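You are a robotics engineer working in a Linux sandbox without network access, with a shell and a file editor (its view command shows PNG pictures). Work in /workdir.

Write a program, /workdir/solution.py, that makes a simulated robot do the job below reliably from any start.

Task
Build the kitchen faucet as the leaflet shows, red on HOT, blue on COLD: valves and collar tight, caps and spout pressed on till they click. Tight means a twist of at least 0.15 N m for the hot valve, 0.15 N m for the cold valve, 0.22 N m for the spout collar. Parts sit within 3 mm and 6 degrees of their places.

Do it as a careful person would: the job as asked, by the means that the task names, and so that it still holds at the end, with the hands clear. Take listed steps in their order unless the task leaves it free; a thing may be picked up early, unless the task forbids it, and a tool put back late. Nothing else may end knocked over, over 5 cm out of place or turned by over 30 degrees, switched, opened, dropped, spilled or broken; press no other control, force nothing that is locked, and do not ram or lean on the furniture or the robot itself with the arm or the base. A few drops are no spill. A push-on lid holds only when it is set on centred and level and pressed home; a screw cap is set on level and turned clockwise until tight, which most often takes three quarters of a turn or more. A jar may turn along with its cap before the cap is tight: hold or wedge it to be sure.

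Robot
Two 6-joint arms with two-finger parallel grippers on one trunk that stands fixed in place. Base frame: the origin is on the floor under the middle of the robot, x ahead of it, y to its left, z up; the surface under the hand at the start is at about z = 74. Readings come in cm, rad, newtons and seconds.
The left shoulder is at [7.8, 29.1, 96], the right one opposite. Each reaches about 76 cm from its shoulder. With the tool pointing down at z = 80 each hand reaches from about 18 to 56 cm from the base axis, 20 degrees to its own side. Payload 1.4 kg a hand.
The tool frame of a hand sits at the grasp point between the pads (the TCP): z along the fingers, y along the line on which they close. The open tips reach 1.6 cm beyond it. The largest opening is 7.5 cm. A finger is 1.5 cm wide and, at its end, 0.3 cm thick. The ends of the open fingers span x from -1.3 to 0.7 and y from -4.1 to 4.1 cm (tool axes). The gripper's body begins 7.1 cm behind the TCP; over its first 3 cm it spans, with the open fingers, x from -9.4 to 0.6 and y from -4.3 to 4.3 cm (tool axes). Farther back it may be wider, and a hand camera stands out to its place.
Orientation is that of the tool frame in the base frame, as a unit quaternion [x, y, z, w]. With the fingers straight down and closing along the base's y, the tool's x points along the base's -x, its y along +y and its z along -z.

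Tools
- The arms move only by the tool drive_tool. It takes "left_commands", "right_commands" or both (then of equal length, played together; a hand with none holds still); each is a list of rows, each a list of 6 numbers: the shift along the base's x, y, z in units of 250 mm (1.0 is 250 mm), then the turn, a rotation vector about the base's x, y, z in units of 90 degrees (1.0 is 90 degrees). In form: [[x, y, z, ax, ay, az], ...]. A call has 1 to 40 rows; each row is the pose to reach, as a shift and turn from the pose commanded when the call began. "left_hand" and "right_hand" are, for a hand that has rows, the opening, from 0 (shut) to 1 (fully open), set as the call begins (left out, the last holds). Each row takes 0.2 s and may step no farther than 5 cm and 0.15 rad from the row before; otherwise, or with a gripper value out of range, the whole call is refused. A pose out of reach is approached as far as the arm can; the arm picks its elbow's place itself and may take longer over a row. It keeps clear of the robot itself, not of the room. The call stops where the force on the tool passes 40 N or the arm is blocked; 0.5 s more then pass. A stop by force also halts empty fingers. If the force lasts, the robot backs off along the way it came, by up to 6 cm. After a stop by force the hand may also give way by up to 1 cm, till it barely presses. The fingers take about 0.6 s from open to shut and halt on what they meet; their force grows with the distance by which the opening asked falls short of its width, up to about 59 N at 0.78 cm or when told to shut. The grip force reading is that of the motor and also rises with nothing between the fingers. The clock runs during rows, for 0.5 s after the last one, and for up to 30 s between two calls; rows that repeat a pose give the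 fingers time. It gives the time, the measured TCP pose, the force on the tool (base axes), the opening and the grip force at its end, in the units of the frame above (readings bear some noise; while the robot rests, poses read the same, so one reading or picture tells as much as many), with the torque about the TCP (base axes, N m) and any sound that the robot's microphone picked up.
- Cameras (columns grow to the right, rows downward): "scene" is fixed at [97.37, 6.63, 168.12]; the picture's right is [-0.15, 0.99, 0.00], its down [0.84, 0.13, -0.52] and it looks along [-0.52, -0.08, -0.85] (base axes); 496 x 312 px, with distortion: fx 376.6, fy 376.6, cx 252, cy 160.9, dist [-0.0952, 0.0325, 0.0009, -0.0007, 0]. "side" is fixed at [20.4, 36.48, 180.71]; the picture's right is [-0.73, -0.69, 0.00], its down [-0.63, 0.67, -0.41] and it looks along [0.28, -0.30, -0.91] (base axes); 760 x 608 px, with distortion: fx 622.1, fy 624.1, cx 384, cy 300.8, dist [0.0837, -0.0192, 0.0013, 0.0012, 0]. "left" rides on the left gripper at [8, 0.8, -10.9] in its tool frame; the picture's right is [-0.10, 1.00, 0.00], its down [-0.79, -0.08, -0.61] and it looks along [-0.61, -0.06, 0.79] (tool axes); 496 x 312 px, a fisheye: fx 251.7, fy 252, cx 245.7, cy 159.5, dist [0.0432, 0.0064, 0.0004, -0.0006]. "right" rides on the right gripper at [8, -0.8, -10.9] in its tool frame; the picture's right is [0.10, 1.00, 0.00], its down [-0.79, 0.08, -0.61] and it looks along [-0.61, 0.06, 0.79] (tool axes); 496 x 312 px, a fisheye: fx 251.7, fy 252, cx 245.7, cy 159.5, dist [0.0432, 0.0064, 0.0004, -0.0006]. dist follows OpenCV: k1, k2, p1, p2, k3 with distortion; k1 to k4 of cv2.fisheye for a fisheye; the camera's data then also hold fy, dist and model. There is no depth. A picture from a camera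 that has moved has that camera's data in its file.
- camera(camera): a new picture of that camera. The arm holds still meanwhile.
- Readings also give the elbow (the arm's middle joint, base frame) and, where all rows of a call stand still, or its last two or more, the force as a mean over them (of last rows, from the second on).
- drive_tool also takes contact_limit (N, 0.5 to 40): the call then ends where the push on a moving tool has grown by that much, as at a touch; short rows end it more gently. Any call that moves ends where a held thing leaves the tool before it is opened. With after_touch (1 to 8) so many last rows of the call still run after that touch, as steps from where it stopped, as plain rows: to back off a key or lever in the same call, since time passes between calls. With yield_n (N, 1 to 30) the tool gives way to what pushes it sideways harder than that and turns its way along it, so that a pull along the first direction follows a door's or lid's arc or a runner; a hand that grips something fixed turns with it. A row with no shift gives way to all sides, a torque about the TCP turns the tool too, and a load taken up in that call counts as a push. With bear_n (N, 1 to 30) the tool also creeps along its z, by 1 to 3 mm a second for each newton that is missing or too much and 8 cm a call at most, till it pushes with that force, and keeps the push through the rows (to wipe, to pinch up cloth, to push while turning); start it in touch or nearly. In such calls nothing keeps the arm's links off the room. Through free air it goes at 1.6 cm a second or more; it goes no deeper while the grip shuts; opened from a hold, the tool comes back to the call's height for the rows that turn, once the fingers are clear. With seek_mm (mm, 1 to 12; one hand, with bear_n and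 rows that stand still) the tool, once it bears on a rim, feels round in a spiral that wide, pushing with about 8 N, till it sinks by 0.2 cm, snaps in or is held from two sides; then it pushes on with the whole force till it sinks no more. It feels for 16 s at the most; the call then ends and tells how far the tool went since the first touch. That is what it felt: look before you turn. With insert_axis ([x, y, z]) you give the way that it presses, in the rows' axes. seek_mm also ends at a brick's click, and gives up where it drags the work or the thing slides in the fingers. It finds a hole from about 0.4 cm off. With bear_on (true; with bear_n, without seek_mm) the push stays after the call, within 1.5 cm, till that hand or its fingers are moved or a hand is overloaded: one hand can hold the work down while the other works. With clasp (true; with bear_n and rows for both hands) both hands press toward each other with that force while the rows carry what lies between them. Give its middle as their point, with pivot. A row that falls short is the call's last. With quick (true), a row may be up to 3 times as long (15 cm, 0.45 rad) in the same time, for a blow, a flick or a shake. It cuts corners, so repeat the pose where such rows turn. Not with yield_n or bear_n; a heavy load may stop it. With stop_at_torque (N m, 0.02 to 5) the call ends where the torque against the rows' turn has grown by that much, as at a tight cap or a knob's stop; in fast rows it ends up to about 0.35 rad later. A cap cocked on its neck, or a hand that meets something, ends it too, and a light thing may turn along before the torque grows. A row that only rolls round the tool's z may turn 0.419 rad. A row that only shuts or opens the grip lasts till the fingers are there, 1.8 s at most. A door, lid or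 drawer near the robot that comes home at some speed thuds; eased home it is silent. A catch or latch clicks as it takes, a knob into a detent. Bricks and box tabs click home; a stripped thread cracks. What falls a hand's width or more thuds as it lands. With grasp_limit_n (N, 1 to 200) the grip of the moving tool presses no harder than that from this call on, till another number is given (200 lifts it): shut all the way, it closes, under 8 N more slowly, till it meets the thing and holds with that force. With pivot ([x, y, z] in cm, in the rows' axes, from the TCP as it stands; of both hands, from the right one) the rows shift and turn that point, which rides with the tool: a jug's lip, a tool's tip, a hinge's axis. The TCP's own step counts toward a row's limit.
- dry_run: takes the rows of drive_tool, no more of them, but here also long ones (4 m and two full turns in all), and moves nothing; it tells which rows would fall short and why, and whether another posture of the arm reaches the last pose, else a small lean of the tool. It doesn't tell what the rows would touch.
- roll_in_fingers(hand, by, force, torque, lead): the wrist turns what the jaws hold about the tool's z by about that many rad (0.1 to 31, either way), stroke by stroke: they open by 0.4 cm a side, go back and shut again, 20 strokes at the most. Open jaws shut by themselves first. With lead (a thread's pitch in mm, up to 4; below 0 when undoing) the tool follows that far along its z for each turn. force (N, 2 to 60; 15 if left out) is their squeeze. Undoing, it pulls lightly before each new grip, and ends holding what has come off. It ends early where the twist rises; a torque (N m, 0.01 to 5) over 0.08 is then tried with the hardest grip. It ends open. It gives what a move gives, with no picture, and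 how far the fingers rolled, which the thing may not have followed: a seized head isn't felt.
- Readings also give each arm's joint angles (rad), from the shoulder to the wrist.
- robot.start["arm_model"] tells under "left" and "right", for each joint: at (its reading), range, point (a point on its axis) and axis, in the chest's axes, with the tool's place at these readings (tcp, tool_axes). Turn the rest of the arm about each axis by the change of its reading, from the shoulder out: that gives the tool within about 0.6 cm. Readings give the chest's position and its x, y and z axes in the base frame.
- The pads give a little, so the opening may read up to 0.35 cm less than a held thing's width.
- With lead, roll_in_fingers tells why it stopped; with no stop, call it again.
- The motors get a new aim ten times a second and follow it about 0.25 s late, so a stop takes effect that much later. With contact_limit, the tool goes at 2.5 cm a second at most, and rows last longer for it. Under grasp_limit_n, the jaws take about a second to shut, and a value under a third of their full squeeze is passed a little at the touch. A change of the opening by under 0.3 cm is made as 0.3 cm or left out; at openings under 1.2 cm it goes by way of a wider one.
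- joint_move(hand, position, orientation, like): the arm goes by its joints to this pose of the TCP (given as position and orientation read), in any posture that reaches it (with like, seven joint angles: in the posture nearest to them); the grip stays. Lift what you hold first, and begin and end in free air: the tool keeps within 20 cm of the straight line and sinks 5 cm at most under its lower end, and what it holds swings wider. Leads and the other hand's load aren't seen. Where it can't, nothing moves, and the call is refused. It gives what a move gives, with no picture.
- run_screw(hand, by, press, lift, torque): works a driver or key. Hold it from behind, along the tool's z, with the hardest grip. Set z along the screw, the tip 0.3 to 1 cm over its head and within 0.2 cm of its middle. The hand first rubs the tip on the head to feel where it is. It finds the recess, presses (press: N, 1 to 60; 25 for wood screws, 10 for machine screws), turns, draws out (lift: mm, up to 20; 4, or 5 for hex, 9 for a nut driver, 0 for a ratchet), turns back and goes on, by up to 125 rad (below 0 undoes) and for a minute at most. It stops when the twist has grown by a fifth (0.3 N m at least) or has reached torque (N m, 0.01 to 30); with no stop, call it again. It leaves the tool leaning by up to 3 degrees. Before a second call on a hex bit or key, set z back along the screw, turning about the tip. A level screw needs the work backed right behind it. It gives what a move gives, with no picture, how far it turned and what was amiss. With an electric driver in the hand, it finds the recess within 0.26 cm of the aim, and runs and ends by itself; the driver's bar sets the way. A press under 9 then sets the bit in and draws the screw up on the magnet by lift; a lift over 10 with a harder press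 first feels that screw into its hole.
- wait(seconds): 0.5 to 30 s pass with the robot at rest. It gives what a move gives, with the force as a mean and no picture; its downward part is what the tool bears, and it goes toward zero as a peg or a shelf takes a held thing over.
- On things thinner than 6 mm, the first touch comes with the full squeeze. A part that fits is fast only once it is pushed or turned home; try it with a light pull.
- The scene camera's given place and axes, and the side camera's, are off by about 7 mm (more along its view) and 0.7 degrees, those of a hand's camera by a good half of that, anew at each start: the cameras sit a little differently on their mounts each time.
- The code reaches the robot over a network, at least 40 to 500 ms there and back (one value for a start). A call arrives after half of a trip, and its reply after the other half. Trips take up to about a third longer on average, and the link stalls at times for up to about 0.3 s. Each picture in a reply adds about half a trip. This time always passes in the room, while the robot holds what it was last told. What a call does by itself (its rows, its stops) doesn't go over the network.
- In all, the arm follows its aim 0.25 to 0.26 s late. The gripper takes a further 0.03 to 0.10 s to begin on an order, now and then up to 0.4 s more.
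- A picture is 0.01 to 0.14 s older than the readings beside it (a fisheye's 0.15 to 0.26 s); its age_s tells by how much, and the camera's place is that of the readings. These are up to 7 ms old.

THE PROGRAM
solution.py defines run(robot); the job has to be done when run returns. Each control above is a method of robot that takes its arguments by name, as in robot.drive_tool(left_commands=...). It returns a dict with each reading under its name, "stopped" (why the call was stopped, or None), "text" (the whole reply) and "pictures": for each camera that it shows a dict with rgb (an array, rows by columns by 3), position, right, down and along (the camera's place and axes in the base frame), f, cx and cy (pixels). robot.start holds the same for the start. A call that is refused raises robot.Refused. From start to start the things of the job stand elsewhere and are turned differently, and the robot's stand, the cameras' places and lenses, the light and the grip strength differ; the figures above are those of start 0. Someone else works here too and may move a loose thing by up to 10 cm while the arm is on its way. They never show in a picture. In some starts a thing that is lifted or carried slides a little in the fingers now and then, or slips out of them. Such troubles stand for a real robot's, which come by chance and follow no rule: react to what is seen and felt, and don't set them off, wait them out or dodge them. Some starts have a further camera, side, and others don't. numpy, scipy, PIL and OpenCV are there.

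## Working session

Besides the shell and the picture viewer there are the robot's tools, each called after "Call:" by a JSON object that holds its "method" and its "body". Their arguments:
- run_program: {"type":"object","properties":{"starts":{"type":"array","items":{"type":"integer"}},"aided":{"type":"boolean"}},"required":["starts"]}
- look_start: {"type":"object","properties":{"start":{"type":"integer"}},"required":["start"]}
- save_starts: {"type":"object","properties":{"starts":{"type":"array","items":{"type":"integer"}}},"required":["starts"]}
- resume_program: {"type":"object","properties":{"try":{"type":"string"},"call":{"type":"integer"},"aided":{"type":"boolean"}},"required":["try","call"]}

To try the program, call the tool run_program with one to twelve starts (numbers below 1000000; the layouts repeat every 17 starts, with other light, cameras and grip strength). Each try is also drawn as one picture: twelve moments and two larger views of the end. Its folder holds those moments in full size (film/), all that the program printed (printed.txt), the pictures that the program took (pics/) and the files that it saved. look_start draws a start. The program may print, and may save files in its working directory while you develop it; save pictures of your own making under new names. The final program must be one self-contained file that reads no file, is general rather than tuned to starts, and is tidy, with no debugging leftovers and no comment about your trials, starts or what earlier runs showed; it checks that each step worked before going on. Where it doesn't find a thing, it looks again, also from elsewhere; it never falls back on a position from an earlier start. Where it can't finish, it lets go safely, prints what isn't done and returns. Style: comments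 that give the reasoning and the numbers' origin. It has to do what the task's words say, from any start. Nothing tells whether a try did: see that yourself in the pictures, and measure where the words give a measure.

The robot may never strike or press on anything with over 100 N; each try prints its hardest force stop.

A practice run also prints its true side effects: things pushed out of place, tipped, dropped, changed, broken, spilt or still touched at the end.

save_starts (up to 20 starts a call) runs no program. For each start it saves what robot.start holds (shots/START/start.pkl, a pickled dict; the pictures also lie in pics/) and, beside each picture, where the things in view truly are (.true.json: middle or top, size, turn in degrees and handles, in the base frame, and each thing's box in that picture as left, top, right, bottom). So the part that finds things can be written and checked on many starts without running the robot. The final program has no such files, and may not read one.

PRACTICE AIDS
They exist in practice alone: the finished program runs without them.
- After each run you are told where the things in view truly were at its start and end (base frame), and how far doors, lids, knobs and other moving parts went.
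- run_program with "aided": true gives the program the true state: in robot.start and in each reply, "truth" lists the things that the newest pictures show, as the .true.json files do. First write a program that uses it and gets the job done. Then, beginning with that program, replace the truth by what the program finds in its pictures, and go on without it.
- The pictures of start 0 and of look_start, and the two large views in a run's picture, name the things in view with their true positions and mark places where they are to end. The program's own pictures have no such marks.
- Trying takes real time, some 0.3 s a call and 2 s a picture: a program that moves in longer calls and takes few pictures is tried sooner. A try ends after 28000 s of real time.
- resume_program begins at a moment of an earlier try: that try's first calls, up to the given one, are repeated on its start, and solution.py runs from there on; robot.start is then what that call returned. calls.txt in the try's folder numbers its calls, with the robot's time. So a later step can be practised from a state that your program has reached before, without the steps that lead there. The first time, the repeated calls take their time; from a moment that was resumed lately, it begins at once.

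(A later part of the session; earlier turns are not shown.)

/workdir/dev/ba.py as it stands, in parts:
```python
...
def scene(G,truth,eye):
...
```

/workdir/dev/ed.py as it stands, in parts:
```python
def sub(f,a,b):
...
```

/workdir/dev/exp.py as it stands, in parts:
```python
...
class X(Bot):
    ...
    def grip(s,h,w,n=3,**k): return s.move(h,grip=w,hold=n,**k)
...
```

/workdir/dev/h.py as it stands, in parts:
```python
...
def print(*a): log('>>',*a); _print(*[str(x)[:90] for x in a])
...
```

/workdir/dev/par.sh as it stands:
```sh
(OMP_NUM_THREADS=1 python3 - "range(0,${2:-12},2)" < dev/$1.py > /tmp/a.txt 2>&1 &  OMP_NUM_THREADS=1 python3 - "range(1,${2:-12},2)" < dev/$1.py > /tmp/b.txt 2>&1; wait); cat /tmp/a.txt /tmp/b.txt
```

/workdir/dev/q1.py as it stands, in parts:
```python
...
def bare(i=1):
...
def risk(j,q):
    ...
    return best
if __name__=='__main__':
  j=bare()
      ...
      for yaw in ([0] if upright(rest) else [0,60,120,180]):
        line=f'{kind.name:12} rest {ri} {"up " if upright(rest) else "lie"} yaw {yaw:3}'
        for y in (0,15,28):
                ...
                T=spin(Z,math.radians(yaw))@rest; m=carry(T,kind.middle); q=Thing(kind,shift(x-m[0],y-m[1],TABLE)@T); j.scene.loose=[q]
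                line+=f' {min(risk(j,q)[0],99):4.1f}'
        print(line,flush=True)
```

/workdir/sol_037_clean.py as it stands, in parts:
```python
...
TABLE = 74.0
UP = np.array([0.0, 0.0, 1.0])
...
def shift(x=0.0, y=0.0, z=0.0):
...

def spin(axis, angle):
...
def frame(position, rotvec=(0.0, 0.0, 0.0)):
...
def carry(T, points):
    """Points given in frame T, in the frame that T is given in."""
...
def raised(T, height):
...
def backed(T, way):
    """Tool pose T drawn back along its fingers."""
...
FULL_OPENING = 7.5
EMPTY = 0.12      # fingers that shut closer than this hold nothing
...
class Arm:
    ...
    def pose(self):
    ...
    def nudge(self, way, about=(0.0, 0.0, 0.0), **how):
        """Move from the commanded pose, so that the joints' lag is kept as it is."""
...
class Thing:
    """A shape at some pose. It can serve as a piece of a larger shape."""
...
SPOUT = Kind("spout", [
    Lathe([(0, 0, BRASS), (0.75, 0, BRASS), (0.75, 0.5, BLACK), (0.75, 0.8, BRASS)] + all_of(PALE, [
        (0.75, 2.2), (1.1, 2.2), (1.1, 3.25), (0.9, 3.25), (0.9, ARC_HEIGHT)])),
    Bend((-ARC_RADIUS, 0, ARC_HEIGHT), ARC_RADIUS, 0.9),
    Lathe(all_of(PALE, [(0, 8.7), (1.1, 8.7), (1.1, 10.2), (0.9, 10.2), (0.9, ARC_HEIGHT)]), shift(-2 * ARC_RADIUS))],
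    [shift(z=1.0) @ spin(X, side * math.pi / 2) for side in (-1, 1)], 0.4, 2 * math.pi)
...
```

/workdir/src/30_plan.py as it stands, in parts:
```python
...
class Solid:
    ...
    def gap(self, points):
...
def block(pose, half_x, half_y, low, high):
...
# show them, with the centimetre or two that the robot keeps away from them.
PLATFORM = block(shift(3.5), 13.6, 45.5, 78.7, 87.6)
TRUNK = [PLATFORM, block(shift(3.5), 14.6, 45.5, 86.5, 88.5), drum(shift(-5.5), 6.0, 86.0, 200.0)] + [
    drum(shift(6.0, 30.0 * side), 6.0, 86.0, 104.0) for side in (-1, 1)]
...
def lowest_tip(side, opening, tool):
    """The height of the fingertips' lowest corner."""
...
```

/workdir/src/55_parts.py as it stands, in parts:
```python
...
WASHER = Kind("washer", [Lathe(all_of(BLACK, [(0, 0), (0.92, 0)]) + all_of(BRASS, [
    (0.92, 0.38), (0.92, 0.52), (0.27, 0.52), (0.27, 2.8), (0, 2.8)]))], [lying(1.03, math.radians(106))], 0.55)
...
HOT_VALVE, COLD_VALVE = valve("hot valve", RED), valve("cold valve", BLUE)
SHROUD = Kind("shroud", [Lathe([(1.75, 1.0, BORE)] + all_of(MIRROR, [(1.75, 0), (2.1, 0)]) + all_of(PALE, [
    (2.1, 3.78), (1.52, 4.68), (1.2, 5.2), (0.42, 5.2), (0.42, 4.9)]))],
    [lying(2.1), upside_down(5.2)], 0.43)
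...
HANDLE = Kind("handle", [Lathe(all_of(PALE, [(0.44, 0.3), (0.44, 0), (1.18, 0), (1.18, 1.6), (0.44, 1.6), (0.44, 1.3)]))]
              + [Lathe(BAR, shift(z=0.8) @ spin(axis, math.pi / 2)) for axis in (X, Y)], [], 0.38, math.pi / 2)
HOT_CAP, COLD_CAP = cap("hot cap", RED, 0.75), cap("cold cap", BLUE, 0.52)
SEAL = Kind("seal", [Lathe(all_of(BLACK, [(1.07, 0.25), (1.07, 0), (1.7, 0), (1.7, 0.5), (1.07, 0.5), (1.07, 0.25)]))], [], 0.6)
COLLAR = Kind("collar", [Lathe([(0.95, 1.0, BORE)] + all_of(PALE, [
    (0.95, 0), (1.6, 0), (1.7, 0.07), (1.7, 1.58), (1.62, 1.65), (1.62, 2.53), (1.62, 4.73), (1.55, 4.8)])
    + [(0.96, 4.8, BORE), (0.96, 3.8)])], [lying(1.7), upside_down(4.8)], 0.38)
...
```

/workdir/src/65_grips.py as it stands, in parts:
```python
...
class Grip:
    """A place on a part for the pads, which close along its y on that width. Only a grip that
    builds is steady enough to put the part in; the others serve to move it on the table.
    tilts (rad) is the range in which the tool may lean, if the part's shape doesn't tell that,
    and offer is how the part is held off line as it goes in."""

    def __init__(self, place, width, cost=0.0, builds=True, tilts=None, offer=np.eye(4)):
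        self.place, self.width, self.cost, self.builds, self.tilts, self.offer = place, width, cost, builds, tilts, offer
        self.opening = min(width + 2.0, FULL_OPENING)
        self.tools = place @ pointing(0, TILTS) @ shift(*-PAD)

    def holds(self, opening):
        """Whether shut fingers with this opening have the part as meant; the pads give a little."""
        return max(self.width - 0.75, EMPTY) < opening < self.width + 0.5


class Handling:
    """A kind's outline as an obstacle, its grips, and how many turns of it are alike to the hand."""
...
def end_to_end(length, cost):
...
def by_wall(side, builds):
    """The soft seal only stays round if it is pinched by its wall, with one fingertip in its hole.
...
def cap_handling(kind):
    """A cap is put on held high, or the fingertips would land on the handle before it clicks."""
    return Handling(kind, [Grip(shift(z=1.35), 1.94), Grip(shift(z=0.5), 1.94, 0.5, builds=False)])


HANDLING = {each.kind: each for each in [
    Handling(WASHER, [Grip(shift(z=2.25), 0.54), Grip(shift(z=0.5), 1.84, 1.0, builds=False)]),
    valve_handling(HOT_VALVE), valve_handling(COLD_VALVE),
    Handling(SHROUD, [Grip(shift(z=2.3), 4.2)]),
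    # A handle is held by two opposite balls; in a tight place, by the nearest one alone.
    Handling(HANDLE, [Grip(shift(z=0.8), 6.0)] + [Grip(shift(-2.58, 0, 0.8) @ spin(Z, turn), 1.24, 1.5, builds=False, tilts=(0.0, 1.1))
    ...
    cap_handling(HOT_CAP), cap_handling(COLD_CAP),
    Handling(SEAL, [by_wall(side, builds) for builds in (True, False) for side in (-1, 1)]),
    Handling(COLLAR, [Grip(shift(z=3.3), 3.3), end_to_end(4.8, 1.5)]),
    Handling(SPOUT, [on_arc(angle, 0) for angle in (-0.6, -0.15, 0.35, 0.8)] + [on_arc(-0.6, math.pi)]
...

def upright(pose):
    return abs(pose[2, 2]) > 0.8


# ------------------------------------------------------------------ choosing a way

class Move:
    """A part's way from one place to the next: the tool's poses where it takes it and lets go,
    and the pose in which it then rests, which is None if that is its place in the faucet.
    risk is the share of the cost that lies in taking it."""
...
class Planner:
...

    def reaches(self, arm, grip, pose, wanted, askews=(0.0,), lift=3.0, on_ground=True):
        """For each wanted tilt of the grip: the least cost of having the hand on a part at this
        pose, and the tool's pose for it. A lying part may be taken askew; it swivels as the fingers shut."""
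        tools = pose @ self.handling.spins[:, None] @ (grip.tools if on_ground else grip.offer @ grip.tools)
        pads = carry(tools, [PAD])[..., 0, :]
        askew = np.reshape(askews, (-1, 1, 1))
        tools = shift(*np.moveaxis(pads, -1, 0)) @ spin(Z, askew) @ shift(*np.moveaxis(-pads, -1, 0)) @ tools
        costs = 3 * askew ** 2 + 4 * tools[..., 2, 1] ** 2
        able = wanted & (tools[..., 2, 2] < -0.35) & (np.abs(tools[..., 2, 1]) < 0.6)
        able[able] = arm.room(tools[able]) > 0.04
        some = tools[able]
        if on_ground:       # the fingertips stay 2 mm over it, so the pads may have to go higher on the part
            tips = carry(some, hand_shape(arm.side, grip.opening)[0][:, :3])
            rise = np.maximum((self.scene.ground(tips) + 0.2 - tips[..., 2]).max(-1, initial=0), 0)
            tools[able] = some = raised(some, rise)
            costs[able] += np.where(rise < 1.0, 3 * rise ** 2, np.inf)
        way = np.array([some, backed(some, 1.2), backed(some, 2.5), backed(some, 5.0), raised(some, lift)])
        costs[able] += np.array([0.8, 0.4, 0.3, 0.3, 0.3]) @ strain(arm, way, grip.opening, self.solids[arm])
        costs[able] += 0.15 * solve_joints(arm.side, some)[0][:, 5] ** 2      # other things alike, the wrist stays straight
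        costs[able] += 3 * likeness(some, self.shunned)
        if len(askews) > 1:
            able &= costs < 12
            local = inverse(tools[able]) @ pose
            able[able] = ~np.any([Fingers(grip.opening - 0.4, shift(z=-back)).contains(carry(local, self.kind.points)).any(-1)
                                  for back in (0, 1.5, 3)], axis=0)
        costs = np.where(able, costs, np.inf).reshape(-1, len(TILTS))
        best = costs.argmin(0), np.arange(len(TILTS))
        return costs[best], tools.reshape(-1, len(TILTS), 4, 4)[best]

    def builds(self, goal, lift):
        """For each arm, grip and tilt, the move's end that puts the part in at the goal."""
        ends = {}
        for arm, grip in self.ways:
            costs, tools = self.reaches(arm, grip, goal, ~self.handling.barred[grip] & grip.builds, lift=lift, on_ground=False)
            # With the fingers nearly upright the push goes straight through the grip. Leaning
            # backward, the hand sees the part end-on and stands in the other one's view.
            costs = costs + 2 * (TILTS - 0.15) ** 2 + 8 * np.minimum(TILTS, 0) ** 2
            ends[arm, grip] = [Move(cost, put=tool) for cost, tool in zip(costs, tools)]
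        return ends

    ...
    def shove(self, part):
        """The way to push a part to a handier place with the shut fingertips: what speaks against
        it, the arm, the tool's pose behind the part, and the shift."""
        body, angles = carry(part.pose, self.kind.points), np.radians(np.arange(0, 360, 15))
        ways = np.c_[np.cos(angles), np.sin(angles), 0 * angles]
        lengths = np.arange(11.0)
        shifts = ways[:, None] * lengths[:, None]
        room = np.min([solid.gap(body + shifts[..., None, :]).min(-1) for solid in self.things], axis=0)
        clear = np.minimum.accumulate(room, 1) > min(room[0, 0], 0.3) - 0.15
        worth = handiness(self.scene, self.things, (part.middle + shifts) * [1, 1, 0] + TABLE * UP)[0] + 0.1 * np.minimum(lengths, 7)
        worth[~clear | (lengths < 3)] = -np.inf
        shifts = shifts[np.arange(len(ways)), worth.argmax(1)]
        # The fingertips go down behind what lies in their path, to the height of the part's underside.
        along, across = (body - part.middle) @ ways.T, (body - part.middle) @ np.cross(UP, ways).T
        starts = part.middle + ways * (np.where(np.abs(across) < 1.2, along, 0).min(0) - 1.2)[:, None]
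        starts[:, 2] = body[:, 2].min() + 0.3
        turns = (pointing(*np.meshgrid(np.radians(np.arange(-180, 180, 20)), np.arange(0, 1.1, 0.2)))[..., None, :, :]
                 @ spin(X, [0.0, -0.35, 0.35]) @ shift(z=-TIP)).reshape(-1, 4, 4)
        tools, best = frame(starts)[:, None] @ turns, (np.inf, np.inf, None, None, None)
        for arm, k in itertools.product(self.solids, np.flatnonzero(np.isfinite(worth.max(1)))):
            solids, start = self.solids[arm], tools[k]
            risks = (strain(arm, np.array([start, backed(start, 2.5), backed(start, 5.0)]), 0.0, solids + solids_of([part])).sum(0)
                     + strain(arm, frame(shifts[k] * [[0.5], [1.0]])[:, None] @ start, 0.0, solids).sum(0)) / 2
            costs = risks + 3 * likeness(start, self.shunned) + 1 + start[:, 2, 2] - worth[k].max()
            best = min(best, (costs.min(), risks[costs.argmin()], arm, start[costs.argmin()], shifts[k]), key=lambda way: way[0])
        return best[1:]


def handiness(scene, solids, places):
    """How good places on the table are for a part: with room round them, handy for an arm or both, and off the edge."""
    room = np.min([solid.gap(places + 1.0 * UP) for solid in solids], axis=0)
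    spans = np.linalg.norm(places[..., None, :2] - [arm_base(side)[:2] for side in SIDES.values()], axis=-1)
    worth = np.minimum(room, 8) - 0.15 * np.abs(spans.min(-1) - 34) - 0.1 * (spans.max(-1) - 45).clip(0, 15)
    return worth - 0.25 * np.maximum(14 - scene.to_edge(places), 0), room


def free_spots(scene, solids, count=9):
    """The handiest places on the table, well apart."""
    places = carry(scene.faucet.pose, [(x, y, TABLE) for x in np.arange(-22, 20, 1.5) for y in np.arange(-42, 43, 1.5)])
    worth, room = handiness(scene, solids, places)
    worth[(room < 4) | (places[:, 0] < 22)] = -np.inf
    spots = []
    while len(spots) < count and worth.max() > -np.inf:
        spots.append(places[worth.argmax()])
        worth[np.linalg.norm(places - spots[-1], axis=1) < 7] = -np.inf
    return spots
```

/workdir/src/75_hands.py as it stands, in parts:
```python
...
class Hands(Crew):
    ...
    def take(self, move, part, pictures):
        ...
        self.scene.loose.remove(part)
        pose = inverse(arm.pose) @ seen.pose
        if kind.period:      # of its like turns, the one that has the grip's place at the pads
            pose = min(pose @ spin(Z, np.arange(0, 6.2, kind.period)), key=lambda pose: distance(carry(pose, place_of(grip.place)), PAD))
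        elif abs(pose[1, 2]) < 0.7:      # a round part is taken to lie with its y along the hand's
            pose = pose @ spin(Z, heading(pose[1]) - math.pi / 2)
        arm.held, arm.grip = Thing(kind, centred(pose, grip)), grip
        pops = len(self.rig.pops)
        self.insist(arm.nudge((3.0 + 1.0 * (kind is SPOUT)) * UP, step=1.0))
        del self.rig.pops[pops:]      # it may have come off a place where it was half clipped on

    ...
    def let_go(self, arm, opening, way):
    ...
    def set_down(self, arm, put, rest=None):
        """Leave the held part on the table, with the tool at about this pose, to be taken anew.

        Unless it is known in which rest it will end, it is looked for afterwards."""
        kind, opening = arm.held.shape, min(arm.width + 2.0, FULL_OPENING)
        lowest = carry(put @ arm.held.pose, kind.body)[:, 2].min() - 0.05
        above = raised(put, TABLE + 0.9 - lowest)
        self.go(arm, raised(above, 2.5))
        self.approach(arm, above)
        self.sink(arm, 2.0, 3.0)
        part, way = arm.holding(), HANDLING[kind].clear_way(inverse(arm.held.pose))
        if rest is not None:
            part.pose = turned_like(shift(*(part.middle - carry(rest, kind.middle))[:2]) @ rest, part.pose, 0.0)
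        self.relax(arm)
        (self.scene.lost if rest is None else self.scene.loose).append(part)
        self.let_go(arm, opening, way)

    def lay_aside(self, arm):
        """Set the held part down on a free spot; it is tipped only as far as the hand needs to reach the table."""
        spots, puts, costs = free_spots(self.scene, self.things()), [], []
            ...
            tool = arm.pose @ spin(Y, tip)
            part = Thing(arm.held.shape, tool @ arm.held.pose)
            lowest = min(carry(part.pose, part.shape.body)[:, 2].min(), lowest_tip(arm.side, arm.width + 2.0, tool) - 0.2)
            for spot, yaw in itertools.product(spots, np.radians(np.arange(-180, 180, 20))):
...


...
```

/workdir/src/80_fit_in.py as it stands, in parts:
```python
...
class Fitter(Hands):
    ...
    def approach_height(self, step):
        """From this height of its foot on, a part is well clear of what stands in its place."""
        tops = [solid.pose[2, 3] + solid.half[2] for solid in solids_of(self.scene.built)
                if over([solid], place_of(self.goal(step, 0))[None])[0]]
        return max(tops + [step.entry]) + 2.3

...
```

View /workdir/v/s.png

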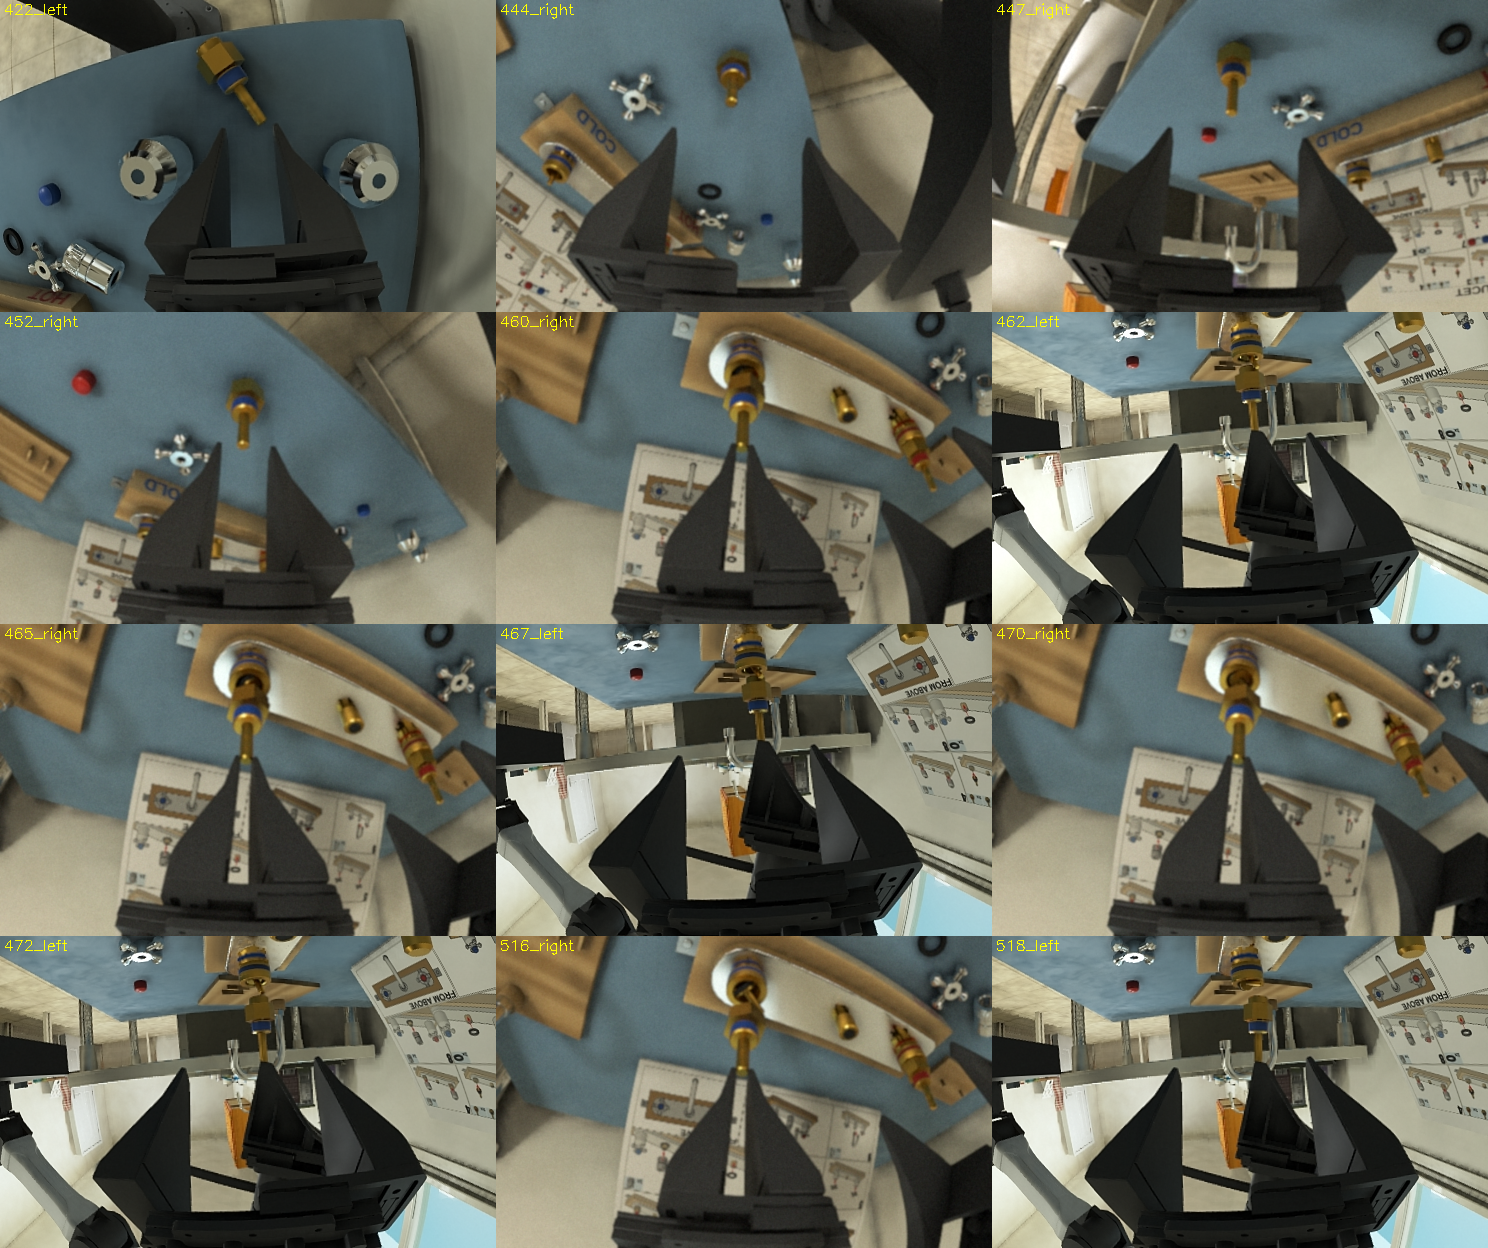

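```bash
cd /workdir && cp -r src src_old13 && cat > dev/q2.py <<'E'
exec(open('/workdir/dev/q1.py').read().split("if __name__")[0])
import inspect as I,textwrap
src=open('/workdir/src/65_grips.py').read()
src=src.replace("raised(some, lift)])","shift(3.0,0,2.0) @ some])")
src=src.replace("[by_wall(side, builds) for builds in (True, False) for side in (-1, 1)]","[by_wall(side, builds) for builds in (True, False) for side in (-1, 1)]+[Grip(shift(z=0.9),3.4,1.0,builds=False)]")
exec(src,globals())
import dv; dv.Planner=Planner; dv.HANDLING=HANDLING
j=bare()
for ki,kind in enumerate([WASHER,HOT_VALVE,SHROUD,HANDLE,HOT_CAP,SEAL,COLLAR]):
    if ki not in eval(sys.argv[1]): continue
    for ri,rest in enumerate(kind.rests):
      for yaw in ([0] if upright(rest) else [0,60,120,180]):
        line=f'{kind.name:12} rest {ri} {"up " if upright(rest) else "lie"} yaw {yaw:3}'
        for y in (15,):
            line+=' |'
            for x in (13,14,15,16,17,18.5,20,22):
                T=spin(Z,math.radians(yaw))@rest; m=carry(T,kind.middle); q=Thing(kind,shift(x-m[0],y-m[1],TABLE)@T); j.scene.loose=[q]
                line+=f' {min(risk(j,q)[0],99):4.1f}'
        print(line,flush=True)
E
time sh dev/par.sh q2 7; cat src/55_parts.py | sed -n 1,112p
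```

```text
washer       rest 0 up  yaw   0 | 99.0 56.4 28.3  3.8  0.3  0.0  0.0  0.0
washer       rest 1 lie yaw   0 | 99.0 99.0 10.1  7.1  5.3  3.2  2.1  0.5
washer       rest 1 lie yaw  60 | 99.0 99.0 99.0 99.0  7.8  4.3  2.6  0.7
washer       rest 1 lie yaw 120 | 99.0 99.0 99.0 99.0 10.4  3.0  0.6  0.5
washer       rest 1 lie yaw 180 | 99.0 99.0 11.0  5.2  3.1  3.1  0.9  0.5
shroud       rest 0 up  yaw   0 | 99.0 65.1 31.5  4.4  0.3  0.0  0.0  0.0
shroud       rest 1 lie yaw   0 | 99.0 99.0 99.0  6.3  0.5  0.1  0.0  0.0
shroud       rest 1 lie yaw  60 | 99.0 99.0 99.0 99.0 99.0  1.9  0.8  0.2
shroud       rest 1 lie yaw 120 | 99.0 99.0 99.0 99.0 99.0  1.4  0.4  0.0
shroud       rest 1 lie yaw 180 | 99.0 99.0 99.0  0.8  0.2  0.1  0.0  0.0
shroud       rest 2 up  yaw   0 | 99.0 77.5 31.6 13.0  0.4  0.0  0.0  0.0
hot cap      rest 0 up  yaw   0 | 99.0 54.0 21.1  7.2  2.0  0.7  0.1  0.0
hot cap      rest 1 lie yaw   0 | 99.0 99.0 99.0  5.6  2.8  2.8  0.7  0.4
hot cap      rest 1 lie yaw  60 | 99.0 99.0 99.0 99.0 99.0  2.9  1.4  0.5
hot cap      rest 1 lie yaw 120 | 99.0 99.0 99.0 99.0 99.0  3.0  0.7  0.3
hot cap      rest 1 lie yaw 180 | 99.0 99.0 99.0  6.2  3.6  2.8  1.0  0.4
hot cap      rest 2 up  yaw   0 | 99.0 55.2 27.0  7.6  5.2  3.9  0.5  0.3
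collar       rest 0 up  yaw   0 | 99.0 88.4 41.0 19.0  1.2  0.0  0.0  0.0
collar       rest 1 lie yaw   0 | 99.0 99.0  2.3  0.5  0.3  0.3  0.0  0.0
collar       rest 1 lie yaw  60 | 99.0 99.0 99.0  2.5  1.2  0.5  0.1  0.0
collar       rest 1 lie yaw 120 | 99.0 99.0 99.0  2.5  1.2  0.5  0.3  0.0
collar       rest 1 lie yaw 180 | 99.0 99.0 99.0 99.0  1.4  0.3  0.3  0.0
collar       rest 2 up  yaw   0 | 99.0 57.4 19.3  4.6  0.6  0.5  0.1  0.0
hot valve    rest 0 up  yaw   0 | 99.0 58.3 18.8  3.7  0.6  0.0  0.0  0.0
hot valve    rest 1 lie yaw   0 | 99.0  9.1  3.1  1.6  1.6  0.5  0.0  0.0
hot valve    rest 1 lie yaw  60 | 99.0 99.0 99.0  7.7  2.3  0.9  0.3  0.0
hot valve    rest 1 lie yaw 120 | 99.0 99.0 99.0  8.4  3.7  1.3  0.2  0.0
hot valve    rest 1 lie yaw 180 | 99.0  9.9  3.1  1.6  1.6  0.5  0.0  0.0
handle       rest 0 up  yaw   0 | 99.0 55.5 27.4  7.9  5.5  3.7  2.2  0.7
seal         rest 0 up  yaw   0 | 99.0 55.3 27.2  7.7  5.3  4.0  0.7  0.2


# ------------------------------------------------------------------ the loose parts

# A part's frame has its origin in the middle of its foot and its z upward, as it is built in.
# Its shape (cm) was measured in close pictures.

def lying(height, tilt=math.pi / 2):
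    """A part's pose at rest on level 0, its foot's middle at height, tilted toward x."""
    return shift(z=height) @ spin(Y, tilt)


def upside_down(length):
    return lying(length, math.pi)


PATTERN_HEIGHTS = np.array([0.25, 0.45, 1.1, 2.0, 3.0, 4.5])


class Kind(Shape):
    """One kind of part. It can rest standing or in the given poses, and looks the same after a
    turn by period about its axis. Edge fits of it usually find that share of its edges."""

    def __init__(self, name, pieces, rests, usual, period=0.0):
        self.name, self.usual, self.period = name, usual, period
        axis = np.arange(-14, 4, 0.2)
        points = np.stack(np.meshgrid(axis, axis[axis > -4], np.arange(0.1, 18, 0.2)), -1).reshape(-1, 3)
        self.body = points[np.any([piece.contains(points) for piece in pieces], axis=0)]
        self.points = self.body[np.unique(np.round(self.body / 0.5), axis=0, return_index=True)[1]]      # one in each half centimetre
        middle = (self.body.min(0) + self.body.max(0)) / 2
        super().__init__(pieces, middle, np.linalg.norm(self.body - middle, axis=1).max())
        self.rests = [shift(*-carry(rest, self.middle)[:2]) @ rest for rest in [np.eye(4)] + rests]
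        self.reversible = any(rest[2, 2] < -0.99 for rest in rests)      # its ends are easily mistaken
        self.patterns = [(rest, self.pattern(rest)) for rest in self.rests if rest[2, 2] > -0.99]

    def pattern(self, rest):
        """Pattern rows for the part at rest: its colours inside of it, and not in a rim round it."""
        axis = np.arange(-round(self.size + 1.5), round(self.size + 1.5) + 0.1, CELL)
        heights = PATTERN_HEIGHTS[PATTERN_HEIGHTS < carry(rest, self.body)[:, 2].max()]
        grid = np.stack(np.meshgrid(axis, axis, heights, indexing="ij"), -1)
        local, material = carry(inverse(rest), grid), np.full(grid.shape[:3], -1)
        for piece in self.pieces:
            inside = piece.contains(local)
            material[inside] = piece.material_at(local[inside])
        away = ndimage.distance_transform_edt((material < 0).all(-1), CELL)
        rim = grid[(away > 0.4) & (away < 1.3)].reshape(-1, 3)
        material[material == MIRROR] = -1 if abs(rest[2, 2]) > 0.9 else PALE
        materials, counts = np.unique(material[(material >= 0) & (material != BORE)], return_counts=True)
        rows = []
        for each, share in zip(materials, np.sqrt(counts) / np.sqrt(counts).sum()):
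            mine = grid[material == each]
            for points, weight in ((mine, share), (rim[np.isin(rim[:, 2], mine[:, 2])], -share)):
                rows.append(np.c_[points, np.tile([each, weight / len(points)], (len(points), 1))])
        return np.concatenate(rows)

    def yaws(self, rest):
        """The turns about the vertical that make a difference in this rest."""
        upright = abs(rest[2, 2]) > 0.99
        return np.arange(0, max(self.period if upright else 2 * math.pi, 0.1) - 0.01, math.radians(15))


def all_of(material, corners):
    return [(r, z, material) for r, z in corners]


def valve(name, colour):
    corners = np.arange(6) * math.pi / 3 + math.pi / 6
    return Kind(name, [
        Lathe(all_of(BRASS, [(0, 0), (0.82, 0), (0.82, 0.77)])),
        Prism(1.5 * np.c_[np.cos(corners), np.sin(corners)], 0.77, 2.32, BRASS),
        Lathe([(0.97, 2.32, BRASS), (0.97, 2.7, colour)] + all_of(BRASS, [
            (0.97, 3.4), (0.82, 3.7), (0.35, 3.7), (0.35, 6.7), (0, 6.7)]))], [lying(1.3)], 0.5, math.pi / 3)


def cap(name, colour, usual):
    outline = [(0.4, 0.9, BORE)] + all_of(colour, [(0.4, 0), (0.97, 0), (0.97, 1.17), (0, 1.5)])
    return Kind(name, [Lathe(outline)], [lying(0.97), upside_down(1.5)], usual)


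WASHER = Kind("washer", [Lathe(all_of(BLACK, [(0, 0), (0.92, 0)]) + all_of(BRASS, [
    (0.92, 0.38), (0.92, 0.52), (0.27, 0.52), (0.27, 2.8), (0, 2.8)]))], [lying(1.03, math.radians(106))], 0.55)
# Of a washer in its dark seat only the stem shows, and not by its colour.
WASHER_STEM = Shape([Lathe(all_of(PALE, [(0.27, 0.52), (0.27, 2.8), (0, 2.8)]))], WASHER.middle, WASHER.size)
HOT_VALVE, COLD_VALVE = valve("hot valve", RED), valve("cold valve", BLUE)
SHROUD = Kind("shroud", [Lathe([(1.75, 1.0, BORE)] + all_of(MIRROR, [(1.75, 0), (2.1, 0)]) + all_of(PALE, [
    (2.1, 3.78), (1.52, 4.68), (1.2, 5.2), (0.42, 5.2), (0.42, 4.9)]))],
    [lying(2.1), upside_down(5.2)], 0.43)
# Other parts have the same colours on their heads; a shroud then shows a pale rim round a dark bore.
SHROUD.patterns.append((SHROUD.rests[-1], np.concatenate([
    ring(0, 1.6, 5.2, BLACK, 0.5), ring(1.7, 2.15, 5.2, PALE, 0.5), ring(2.5, 3.4, 5.2, BLACK, -0.5), ring(2.5, 3.4, 5.2, PALE, -0.5)])))
BALL = [(0.38, 2.06), (0.62, 2.38), (0.62, 2.78), (0.3, 3.0), (0, 3.0)]
BAR = all_of(PALE, [(r, -z) for r, z in BALL[::-1]] + BALL)
HANDLE = Kind("handle", [Lathe(all_of(PALE, [(0.44, 0.3), (0.44, 0), (1.18, 0), (1.18, 1.6), (0.44, 1.6), (0.44, 1.3)]))]
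              + [Lathe(BAR, shift(z=0.8) @ spin(axis, math.pi / 2)) for axis in (X, Y)], [], 0.38, math.pi / 2)
HOT_CAP, COLD_CAP = cap("hot cap", RED, 0.75), cap("cold cap", BLUE, 0.52)
SEAL = Kind("seal", [Lathe(all_of(BLACK, [(1.07, 0.25), (1.07, 0), (1.7, 0), (1.7, 0.5), (1.07, 0.5), (1.07, 0.25)]))], [], 0.6)
COLLAR = Kind("collar", [Lathe([(0.95, 1.0, BORE)] + all_of(PALE, [
    (0.95, 0), (1.6, 0), (1.7, 0.07), (1.7, 1.58), (1.62, 1.65), (1.62, 2.53), (1.62, 4.73), (1.55, 4.8)])
    + [(0.96, 4.8, BORE), (0.96, 3.8)])], [lying(1.7), upside_down(4.8)], 0.38)
# On end, its side mirrors whatever it stands on, but its rim stays pale.
COLLAR.patterns.append((COLLAR.rests[0], np.concatenate([
    ring(1.05, 1.65, 4.8, PALE, 1.0), ring(2.0, 3.0, 4.8, PALE, -0.7), ring(0, 0.8, 4.8, PALE, -0.3)])))
ARC_HEIGHT, ARC_RADIUS = 10.7, 5.5
SPOUT = Kind("spout", [
    Lathe([(0, 0, BRASS), (0.75, 0, BRASS), (0.75, 0.5, BLACK), (0.75, 0.8, BRASS)] + all_of(PALE, [
        (0.75, 2.2), (1.1, 2.2), (1.1, 3.25), (0.9, 3.25), (0.9, ARC_HEIGHT)])),
    Bend((-ARC_RADIUS, 0, ARC_HEIGHT), ARC_RADIUS, 0.9),
    Lathe(all_of(PALE, [(0, 8.7), (1.1, 8.7), (1.1, 10.2), (0.9, 10.2), (0.9, ARC_HEIGHT)]), shift(-2 * ARC_RADIUS))],
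    [shift(z=1.0) @ spin(X, side * math.pi / 2) for side in (-1, 1)], 0.4, 2 * math.pi)
SPIGOT = Shape(SPOUT.pieces[:1], (0, 0, 1.5), 1.5)      # the spout's straight piece, as a thing round its foot
COLOURS = {WASHER: [BRASS], HOT_VALVE: [BRASS, RED], COLD_VALVE: [BRASS, BLUE], HOT_CAP: [RED], COLD_CAP: [BLUE], SEAL: [BLACK]}
PARTS = [WASHER, WASHER, HOT_VALVE, COLD_VALVE, SHROUD, SHROUD, HANDLE, HANDLE, HOT_CAP, COLD_CAP, SEAL, COLLAR, SPOUT]
real	0m28.330s
user	0m39.977s
sys	0m1.338s
```

```bash
cd /workdir && python3 - <<'E'
exec(open('dev/ed.py').read())
f='src/65_grips.py'
sub(f,'''    tilts (rad) is the range in which the tool may lean, if the part's shape doesn't tell that,
    and offer is how the part is held off line as it goes in."""

    def __init__(self, place, width, cost=0.0, builds=True, tilts=None, offer=np.eye(4)):
        self.place, self.width, self.cost, self.builds, self.tilts, self.offer = place, width, cost, builds, tilts, offer
''','''    tilts (rad) is the range in which the tool may lean, if the part's shape doesn't tell that,
    offer is how the part is held off line as it goes in, and give how far it and the pads yield."""

    def __init__(self, place, width, cost=0.0, builds=True, tilts=None, offer=np.eye(4), give=0.75):
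        self.place, self.width, self.cost, self.builds = place, width, cost, builds
        self.tilts, self.offer, self.give = tilts, offer, give
''')
sub(f,'''        """Whether shut fingers with this opening have the part as meant; the pads give a little."""
        return max(self.width - 0.75, EMPTY) < opening < self.width + 0.5''','''        """Whether shut fingers with this opening have the part as meant."""
        return max(self.width - self.give, EMPTY) < opening < self.width + 0.5''')
sub(f,'''Grip(shift(z=0.5), 1.94, 0.5, builds=False)])''','''Grip(shift(z=0.5), 1.94, 0.5, builds=False), end_to_end(1.5, 3.0)])''')
sub(f,'''Grip(shift(z=0.5), 1.84, 1.0, builds=False)]),''','''Grip(shift(z=0.5), 1.84, 1.0, builds=False), end_to_end(2.8, 4.0)]),''')
sub(f,'''Handling(SHROUD, [Grip(shift(z=2.3), 4.2)]),''','''Handling(SHROUD, [Grip(shift(z=2.3), 4.2), end_to_end(5.2, 3.0)]),''')
sub(f,'''    Handling(SEAL, [by_wall(side, builds) for builds in (True, False) for side in (-1, 1)]),''',
'''    Handling(SEAL, [by_wall(side, builds) for builds in (True, False) for side in (-1, 1)]
             + [Grip(shift(z=0.9), 3.4, 2.0, builds=False, give=3.0)]),''')
sub(f,'''def upright(pose):
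    return abs(pose[2, 2]) > 0.8
''','''def upright(pose):
    return abs(pose[2, 2]) > 0.8


def lift_off(tools):
    """The shift that takes a part off the table: straight up, but outward too where the shelf is over the hand."""
    near = np.clip((SHELF_FRONT + 5.0 - tools[..., 0, 3, None]) / 3, 0, 1)
    return 3.0 * UP + near * [3.0, 0.0, -1.0]
''')
sub(f,'''    def reaches(self, arm, grip, pose, wanted, askews=(0.0,), lift=3.0, on_ground=True):
        """For each wanted tilt of the grip: the least cost of having the hand on a part at this
        pose, and the tool's pose for it. A lying part may be taken askew; it swivels as the fingers shut."""
        tools = pose''','''    def reaches(self, arm, grip, pose, wanted, askews=(0.0,), lift=None):
        """For each wanted tilt of the grip: the least cost of having the hand on a part at this
        pose, and the tool's pose for it. A lying part may be taken askew; it swivels as the fingers
        shut. If a lift is given, the part isn't on the ground but goes into the faucet from so high."""
        on_ground = lift is None
        tools = pose''')
sub(f,'''backed(some, 5.0), raised(some, lift)])''','''backed(some, 5.0), frame(lift_off(some) if on_ground else lift * UP) @ some])''')
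sub(f,'''lift=lift, on_ground=False)''','''lift=lift)''')
sub(f,'''        worth = handiness(self.scene, self.things, (part.middle + shifts) * [1, 1, 0] + TABLE * UP)[0] + 0.1 * np.minimum(lengths, 7)
        worth[~clear | (lengths < 3)] = -np.inf
''','''        worth = handiness(self.scene, self.things, (part.middle + shifts) * [1, 1, 0] + TABLE * UP)[0]
        worth = np.where(clear & (lengths >= 3) & (worth > worth[0, 0] - 0.5), worth + 0.1 * np.minimum(lengths, 7), -np.inf)
''')
sub(f,'''    """How good places on the table are for a part: with room round them, handy for an arm or both, and off the edge."""
    room = np.min([solid.gap(places + 1.0 * UP) for solid in solids], axis=0)
''','''    """How good places on the table are for a part: with room round them and over them, handy for an arm or both, and off the edge."""
    room = np.min([solid.gap(places + 1.0 * UP) for solid in solids] + [places[..., 0] - SHELF_FRONT - 1.0], axis=0)
''')
sub(f,'''    worth[(room < 4) | (places[:, 0] < 22)] = -np.inf''','''    worth[room < 4] = -np.inf''')
f='src/30_plan.py'
sub(f,'''PLATFORM = block(shift(3.5), 13.6, 45.5, 78.7, 87.6)
''','''SHELF_FRONT = 17.1
PLATFORM = block(shift(SHELF_FRONT - 13.6), 13.6, 45.5, 78.7, 87.6)
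''')
f='src/75_hands.py'
sub(f,'''arm.nudge((3.0 + 1.0 * (kind is SPOUT)) * UP, step=1.0)''','''arm.nudge(lift_off(arm.pose) + 1.0 * (kind is SPOUT) * UP, step=1.0)''')
sub(f,'''        kind, opening = arm.held.shape, min(arm.width + 2.0, FULL_OPENING)
''','''        kind = arm.held.shape
''')
sub(f,'''        self.let_go(arm, opening, way)

    def lay_aside''','''        self.let_go(arm, arm.grip.opening, way)

    def lay_aside''')
sub(f,'''lowest_tip(arm.side, arm.width + 2.0, tool)''','''lowest_tip(arm.side, arm.grip.opening, tool)''')
f='src/80_fit_in.py'
sub(f,'''        """From this height of its foot on, a part is well clear of what stands in its place."""
''','''        """From this height of its foot on, a part is well clear of what stands in its place.
        A valve or the collar may have slid down in the fingers by 2.5 cm on the way, and still be held."""
''')
sub(f,'''        return max(tops + [step.entry]) + 2.3''','''        return max(tops + [step.entry]) + (3.6 if step.twist else 2.3)''')
E
grep -n "PLATFORM\|on_ground" src/*.py; sh dev/par.sh q1 7 | cut -c1-90; cat dev/g5.py dev/g7.py dev/g3.py
```

```text
src/30_plan.py:45:PLATFORM = block(shift(SHELF_FRONT - 13.6), 13.6, 45.5, 78.7, 87.6)
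src/30_plan.py:46:TRUNK = [PLATFORM, block(shift(3.5), 14.6, 45.5, 86.5, 88.5), drum(shift(-5.5), 6.0, 86.0, 200.0)] + [
src/60_scene.py:145:                + placed(self.spout_board, SPOUT_BOARD[1:2]) + [PLATFORM] + self.built)
src/65_grips.py:146:        on_ground = lift is None
src/65_grips.py:147:        tools = pose @ self.handling.spins[:, None] @ (grip.tools if on_ground else grip.offer @ grip.tools)
src/65_grips.py:155:        if on_ground:       # the fingertips stay 2 mm over it, so the pads may have to go higher on the part
src/65_grips.py:160:        way = np.array([some, backed(some, 1.2), backed(some, 2.5), backed(some, 5.0), frame(lift_off(some) if on_ground else lift * UP) @ some])
washer       rest 0 up  yaw   0 | 28.4  0.3  0.1  0.1  0.0 | 28.3  0.3  0.0  0.0  0.0 | 28
washer       rest 1 lie yaw   0 | 10.2  5.3  3.5  2.2  0.6 | 10.1  5.3  3.2  2.1  0.5 | 10
washer       rest 1 lie yaw  60 | 99.0  7.6  4.2  2.1  0.6 | 99.0  7.8  4.3  2.6  0.7 | 99
washer       rest 1 lie yaw 120 | 99.0 10.7  3.3  1.8  0.5 | 99.0 10.4  3.0  0.6  0.5 | 99
washer       rest 1 lie yaw 180 | 11.1  3.2  3.2  0.9  0.5 | 11.0  3.1  3.1  0.9  0.5 | 11
shroud       rest 0 up  yaw   0 | 31.6  0.3  0.1  0.1  0.1 | 31.5  0.3  0.0  0.0  0.0 | 31
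shroud       rest 1 lie yaw   0 | 99.0  0.5  0.1  0.1  0.1 | 99.0  0.5  0.1  0.0  0.0 | 99
shroud       rest 1 lie yaw  60 | 99.0  1.2  0.4  0.2  0.1 | 99.0  1.1  0.3  0.0  0.0 | 99
shroud       rest 1 lie yaw 120 | 99.0  1.2  0.4  0.2  0.1 | 99.0  1.1  0.4  0.1  0.0 | 99
shroud       rest 1 lie yaw 180 | 99.0  0.2  0.1  0.1  0.1 | 99.0  0.2  0.1  0.0  0.0 | 99
shroud       rest 2 up  yaw   0 | 31.6  0.5  0.1  0.1  0.1 | 31.6  0.4  0.0  0.0  0.0 | 31
hot cap      rest 0 up  yaw   0 | 21.1  2.0  0.7  0.5  0.1 | 21.1  2.0  0.7  0.1  0.0 | 21
hot cap      rest 1 lie yaw   0 | 99.0  3.0  3.0  0.8  0.4 | 99.0  2.8  2.8  0.7  0.4 | 99
hot cap      rest 1 lie yaw  60 | 99.0  6.0  3.1  1.0  0.4 | 99.0  5.9  2.9  0.7  0.3 | 99
hot cap      rest 1 lie yaw 120 | 99.0  6.2  3.3  1.1  0.4 | 99.0  6.1  3.0  0.7  0.3 | 99
hot cap      rest 1 lie yaw 180 | 99.0  3.7  3.0  1.0  0.4 | 99.0  3.6  2.8  1.0  0.4 | 99
hot cap      rest 2 up  yaw   0 | 27.1  5.2  3.9  1.0  0.4 | 27.0  5.2  3.9  0.5  0.3 | 27
collar       rest 0 up  yaw   0 | 41.1  1.4  0.1  0.1  0.0 | 41.0  1.2  0.0  0.0  0.0 | 41
collar       rest 1 lie yaw   0 |  2.4  0.3  0.3  0.1  0.1 |  2.3  0.3  0.3  0.0  0.0 |  2
collar       rest 1 lie yaw  60 | 99.0  1.3  0.5  0.4  0.0 | 99.0  1.2  0.5  0.1  0.0 | 99
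collar       rest 1 lie yaw 120 | 99.0  1.3  0.5  0.4  0.1 | 99.0  1.2  0.5  0.3  0.0 | 99
collar       rest 1 lie yaw 180 | 99.0  1.5  0.3  0.3  0.1 | 99.0  1.4  0.3  0.3  0.0 | 99
collar       rest 2 up  yaw   0 | 19.4  0.7  0.5  0.3  0.1 | 19.3  0.6  0.5  0.1  0.0 | 19
hot valve    rest 0 up  yaw   0 | 18.8  0.6  0.1  0.0  0.0 | 18.8  0.6  0.0  0.0  0.0 | 18
hot valve    rest 1 lie yaw   0 |  3.1  1.6  0.5  0.1  0.1 |  3.1  1.6  0.5  0.0  0.0 |  3
hot valve    rest 1 lie yaw  60 | 99.0  2.5  0.8  0.4  0.0 | 99.0  2.3  0.9  0.3  0.0 | 99
hot valve    rest 1 lie yaw 120 | 99.0  3.8  1.8  0.7  0.0 | 99.0  3.7  1.3  0.2  0.0 | 99
hot valve    rest 1 lie yaw 180 |  3.2  1.6  0.5  0.1  0.1 |  3.1  1.6  0.5  0.0  0.0 |  3
handle       rest 0 up  yaw   0 | 27.4  5.6  4.3  2.3  0.7 | 27.4  5.5  3.6  2.1  0.7 | 27
seal         rest 0 up  yaw   0 | 27.2  5.4  4.1  1.1  0.1 | 27.2  5.3  4.0  0.7  0.2 | 27
# seal only; stops at the first verdict
STEPS[:]=STEPS[10:11]
_put=Job.put_in
def put_in(s,step):
    try: return _put(s,step)
    except Setback as e:
        if 'sit well' in str(e): raise Defeat('dev: not seated')
        raise
Job.put_in=put_in
run=guarded(run)

# the whole job; about half of the parts are let go on their way, to practise the recovery
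FRESH[0]=True; MAXWHOLE[0]=6
RNG=np.random.default_rng(START); DROP={s:RNG.random()<0.55 and s.kind is not SPOUT for s in STEPS}; _go=Job.go
def go(s,arm,goal,*a,**k):
    if arm.held is not None and s.current is not None and arm.held.shape is s.current.kind and DROP[s.current] and CTX[0]!='lay_aside':
        DROP[s.current]=False
        pts=carry(arm.held.pose,arm.held.shape.points[::3]); poses,lack=route(arm,arm.pose,goal,s.solids(arm),np.c_[pts,np.full(len(pts),.3)],s.scene.hazard)
        n=max(1,min(len(poses)-1,int(len(poses)*RNG.uniform(0.1,0.95))))
        arm.drive(poses[:n],step=1.8,turn=.14); arm.hold_still(3,opening=min(arm.width+2.5,7.5)); arm.slipped=True
        log('dev drop at',arm.holding().middle); raise Setback('dev drop '+s.current.name)
    return _go(s,arm,goal,*a,**k)
Job.go=go
run=guarded(run)
FRESH[0]=True
run=guarded(run)
```

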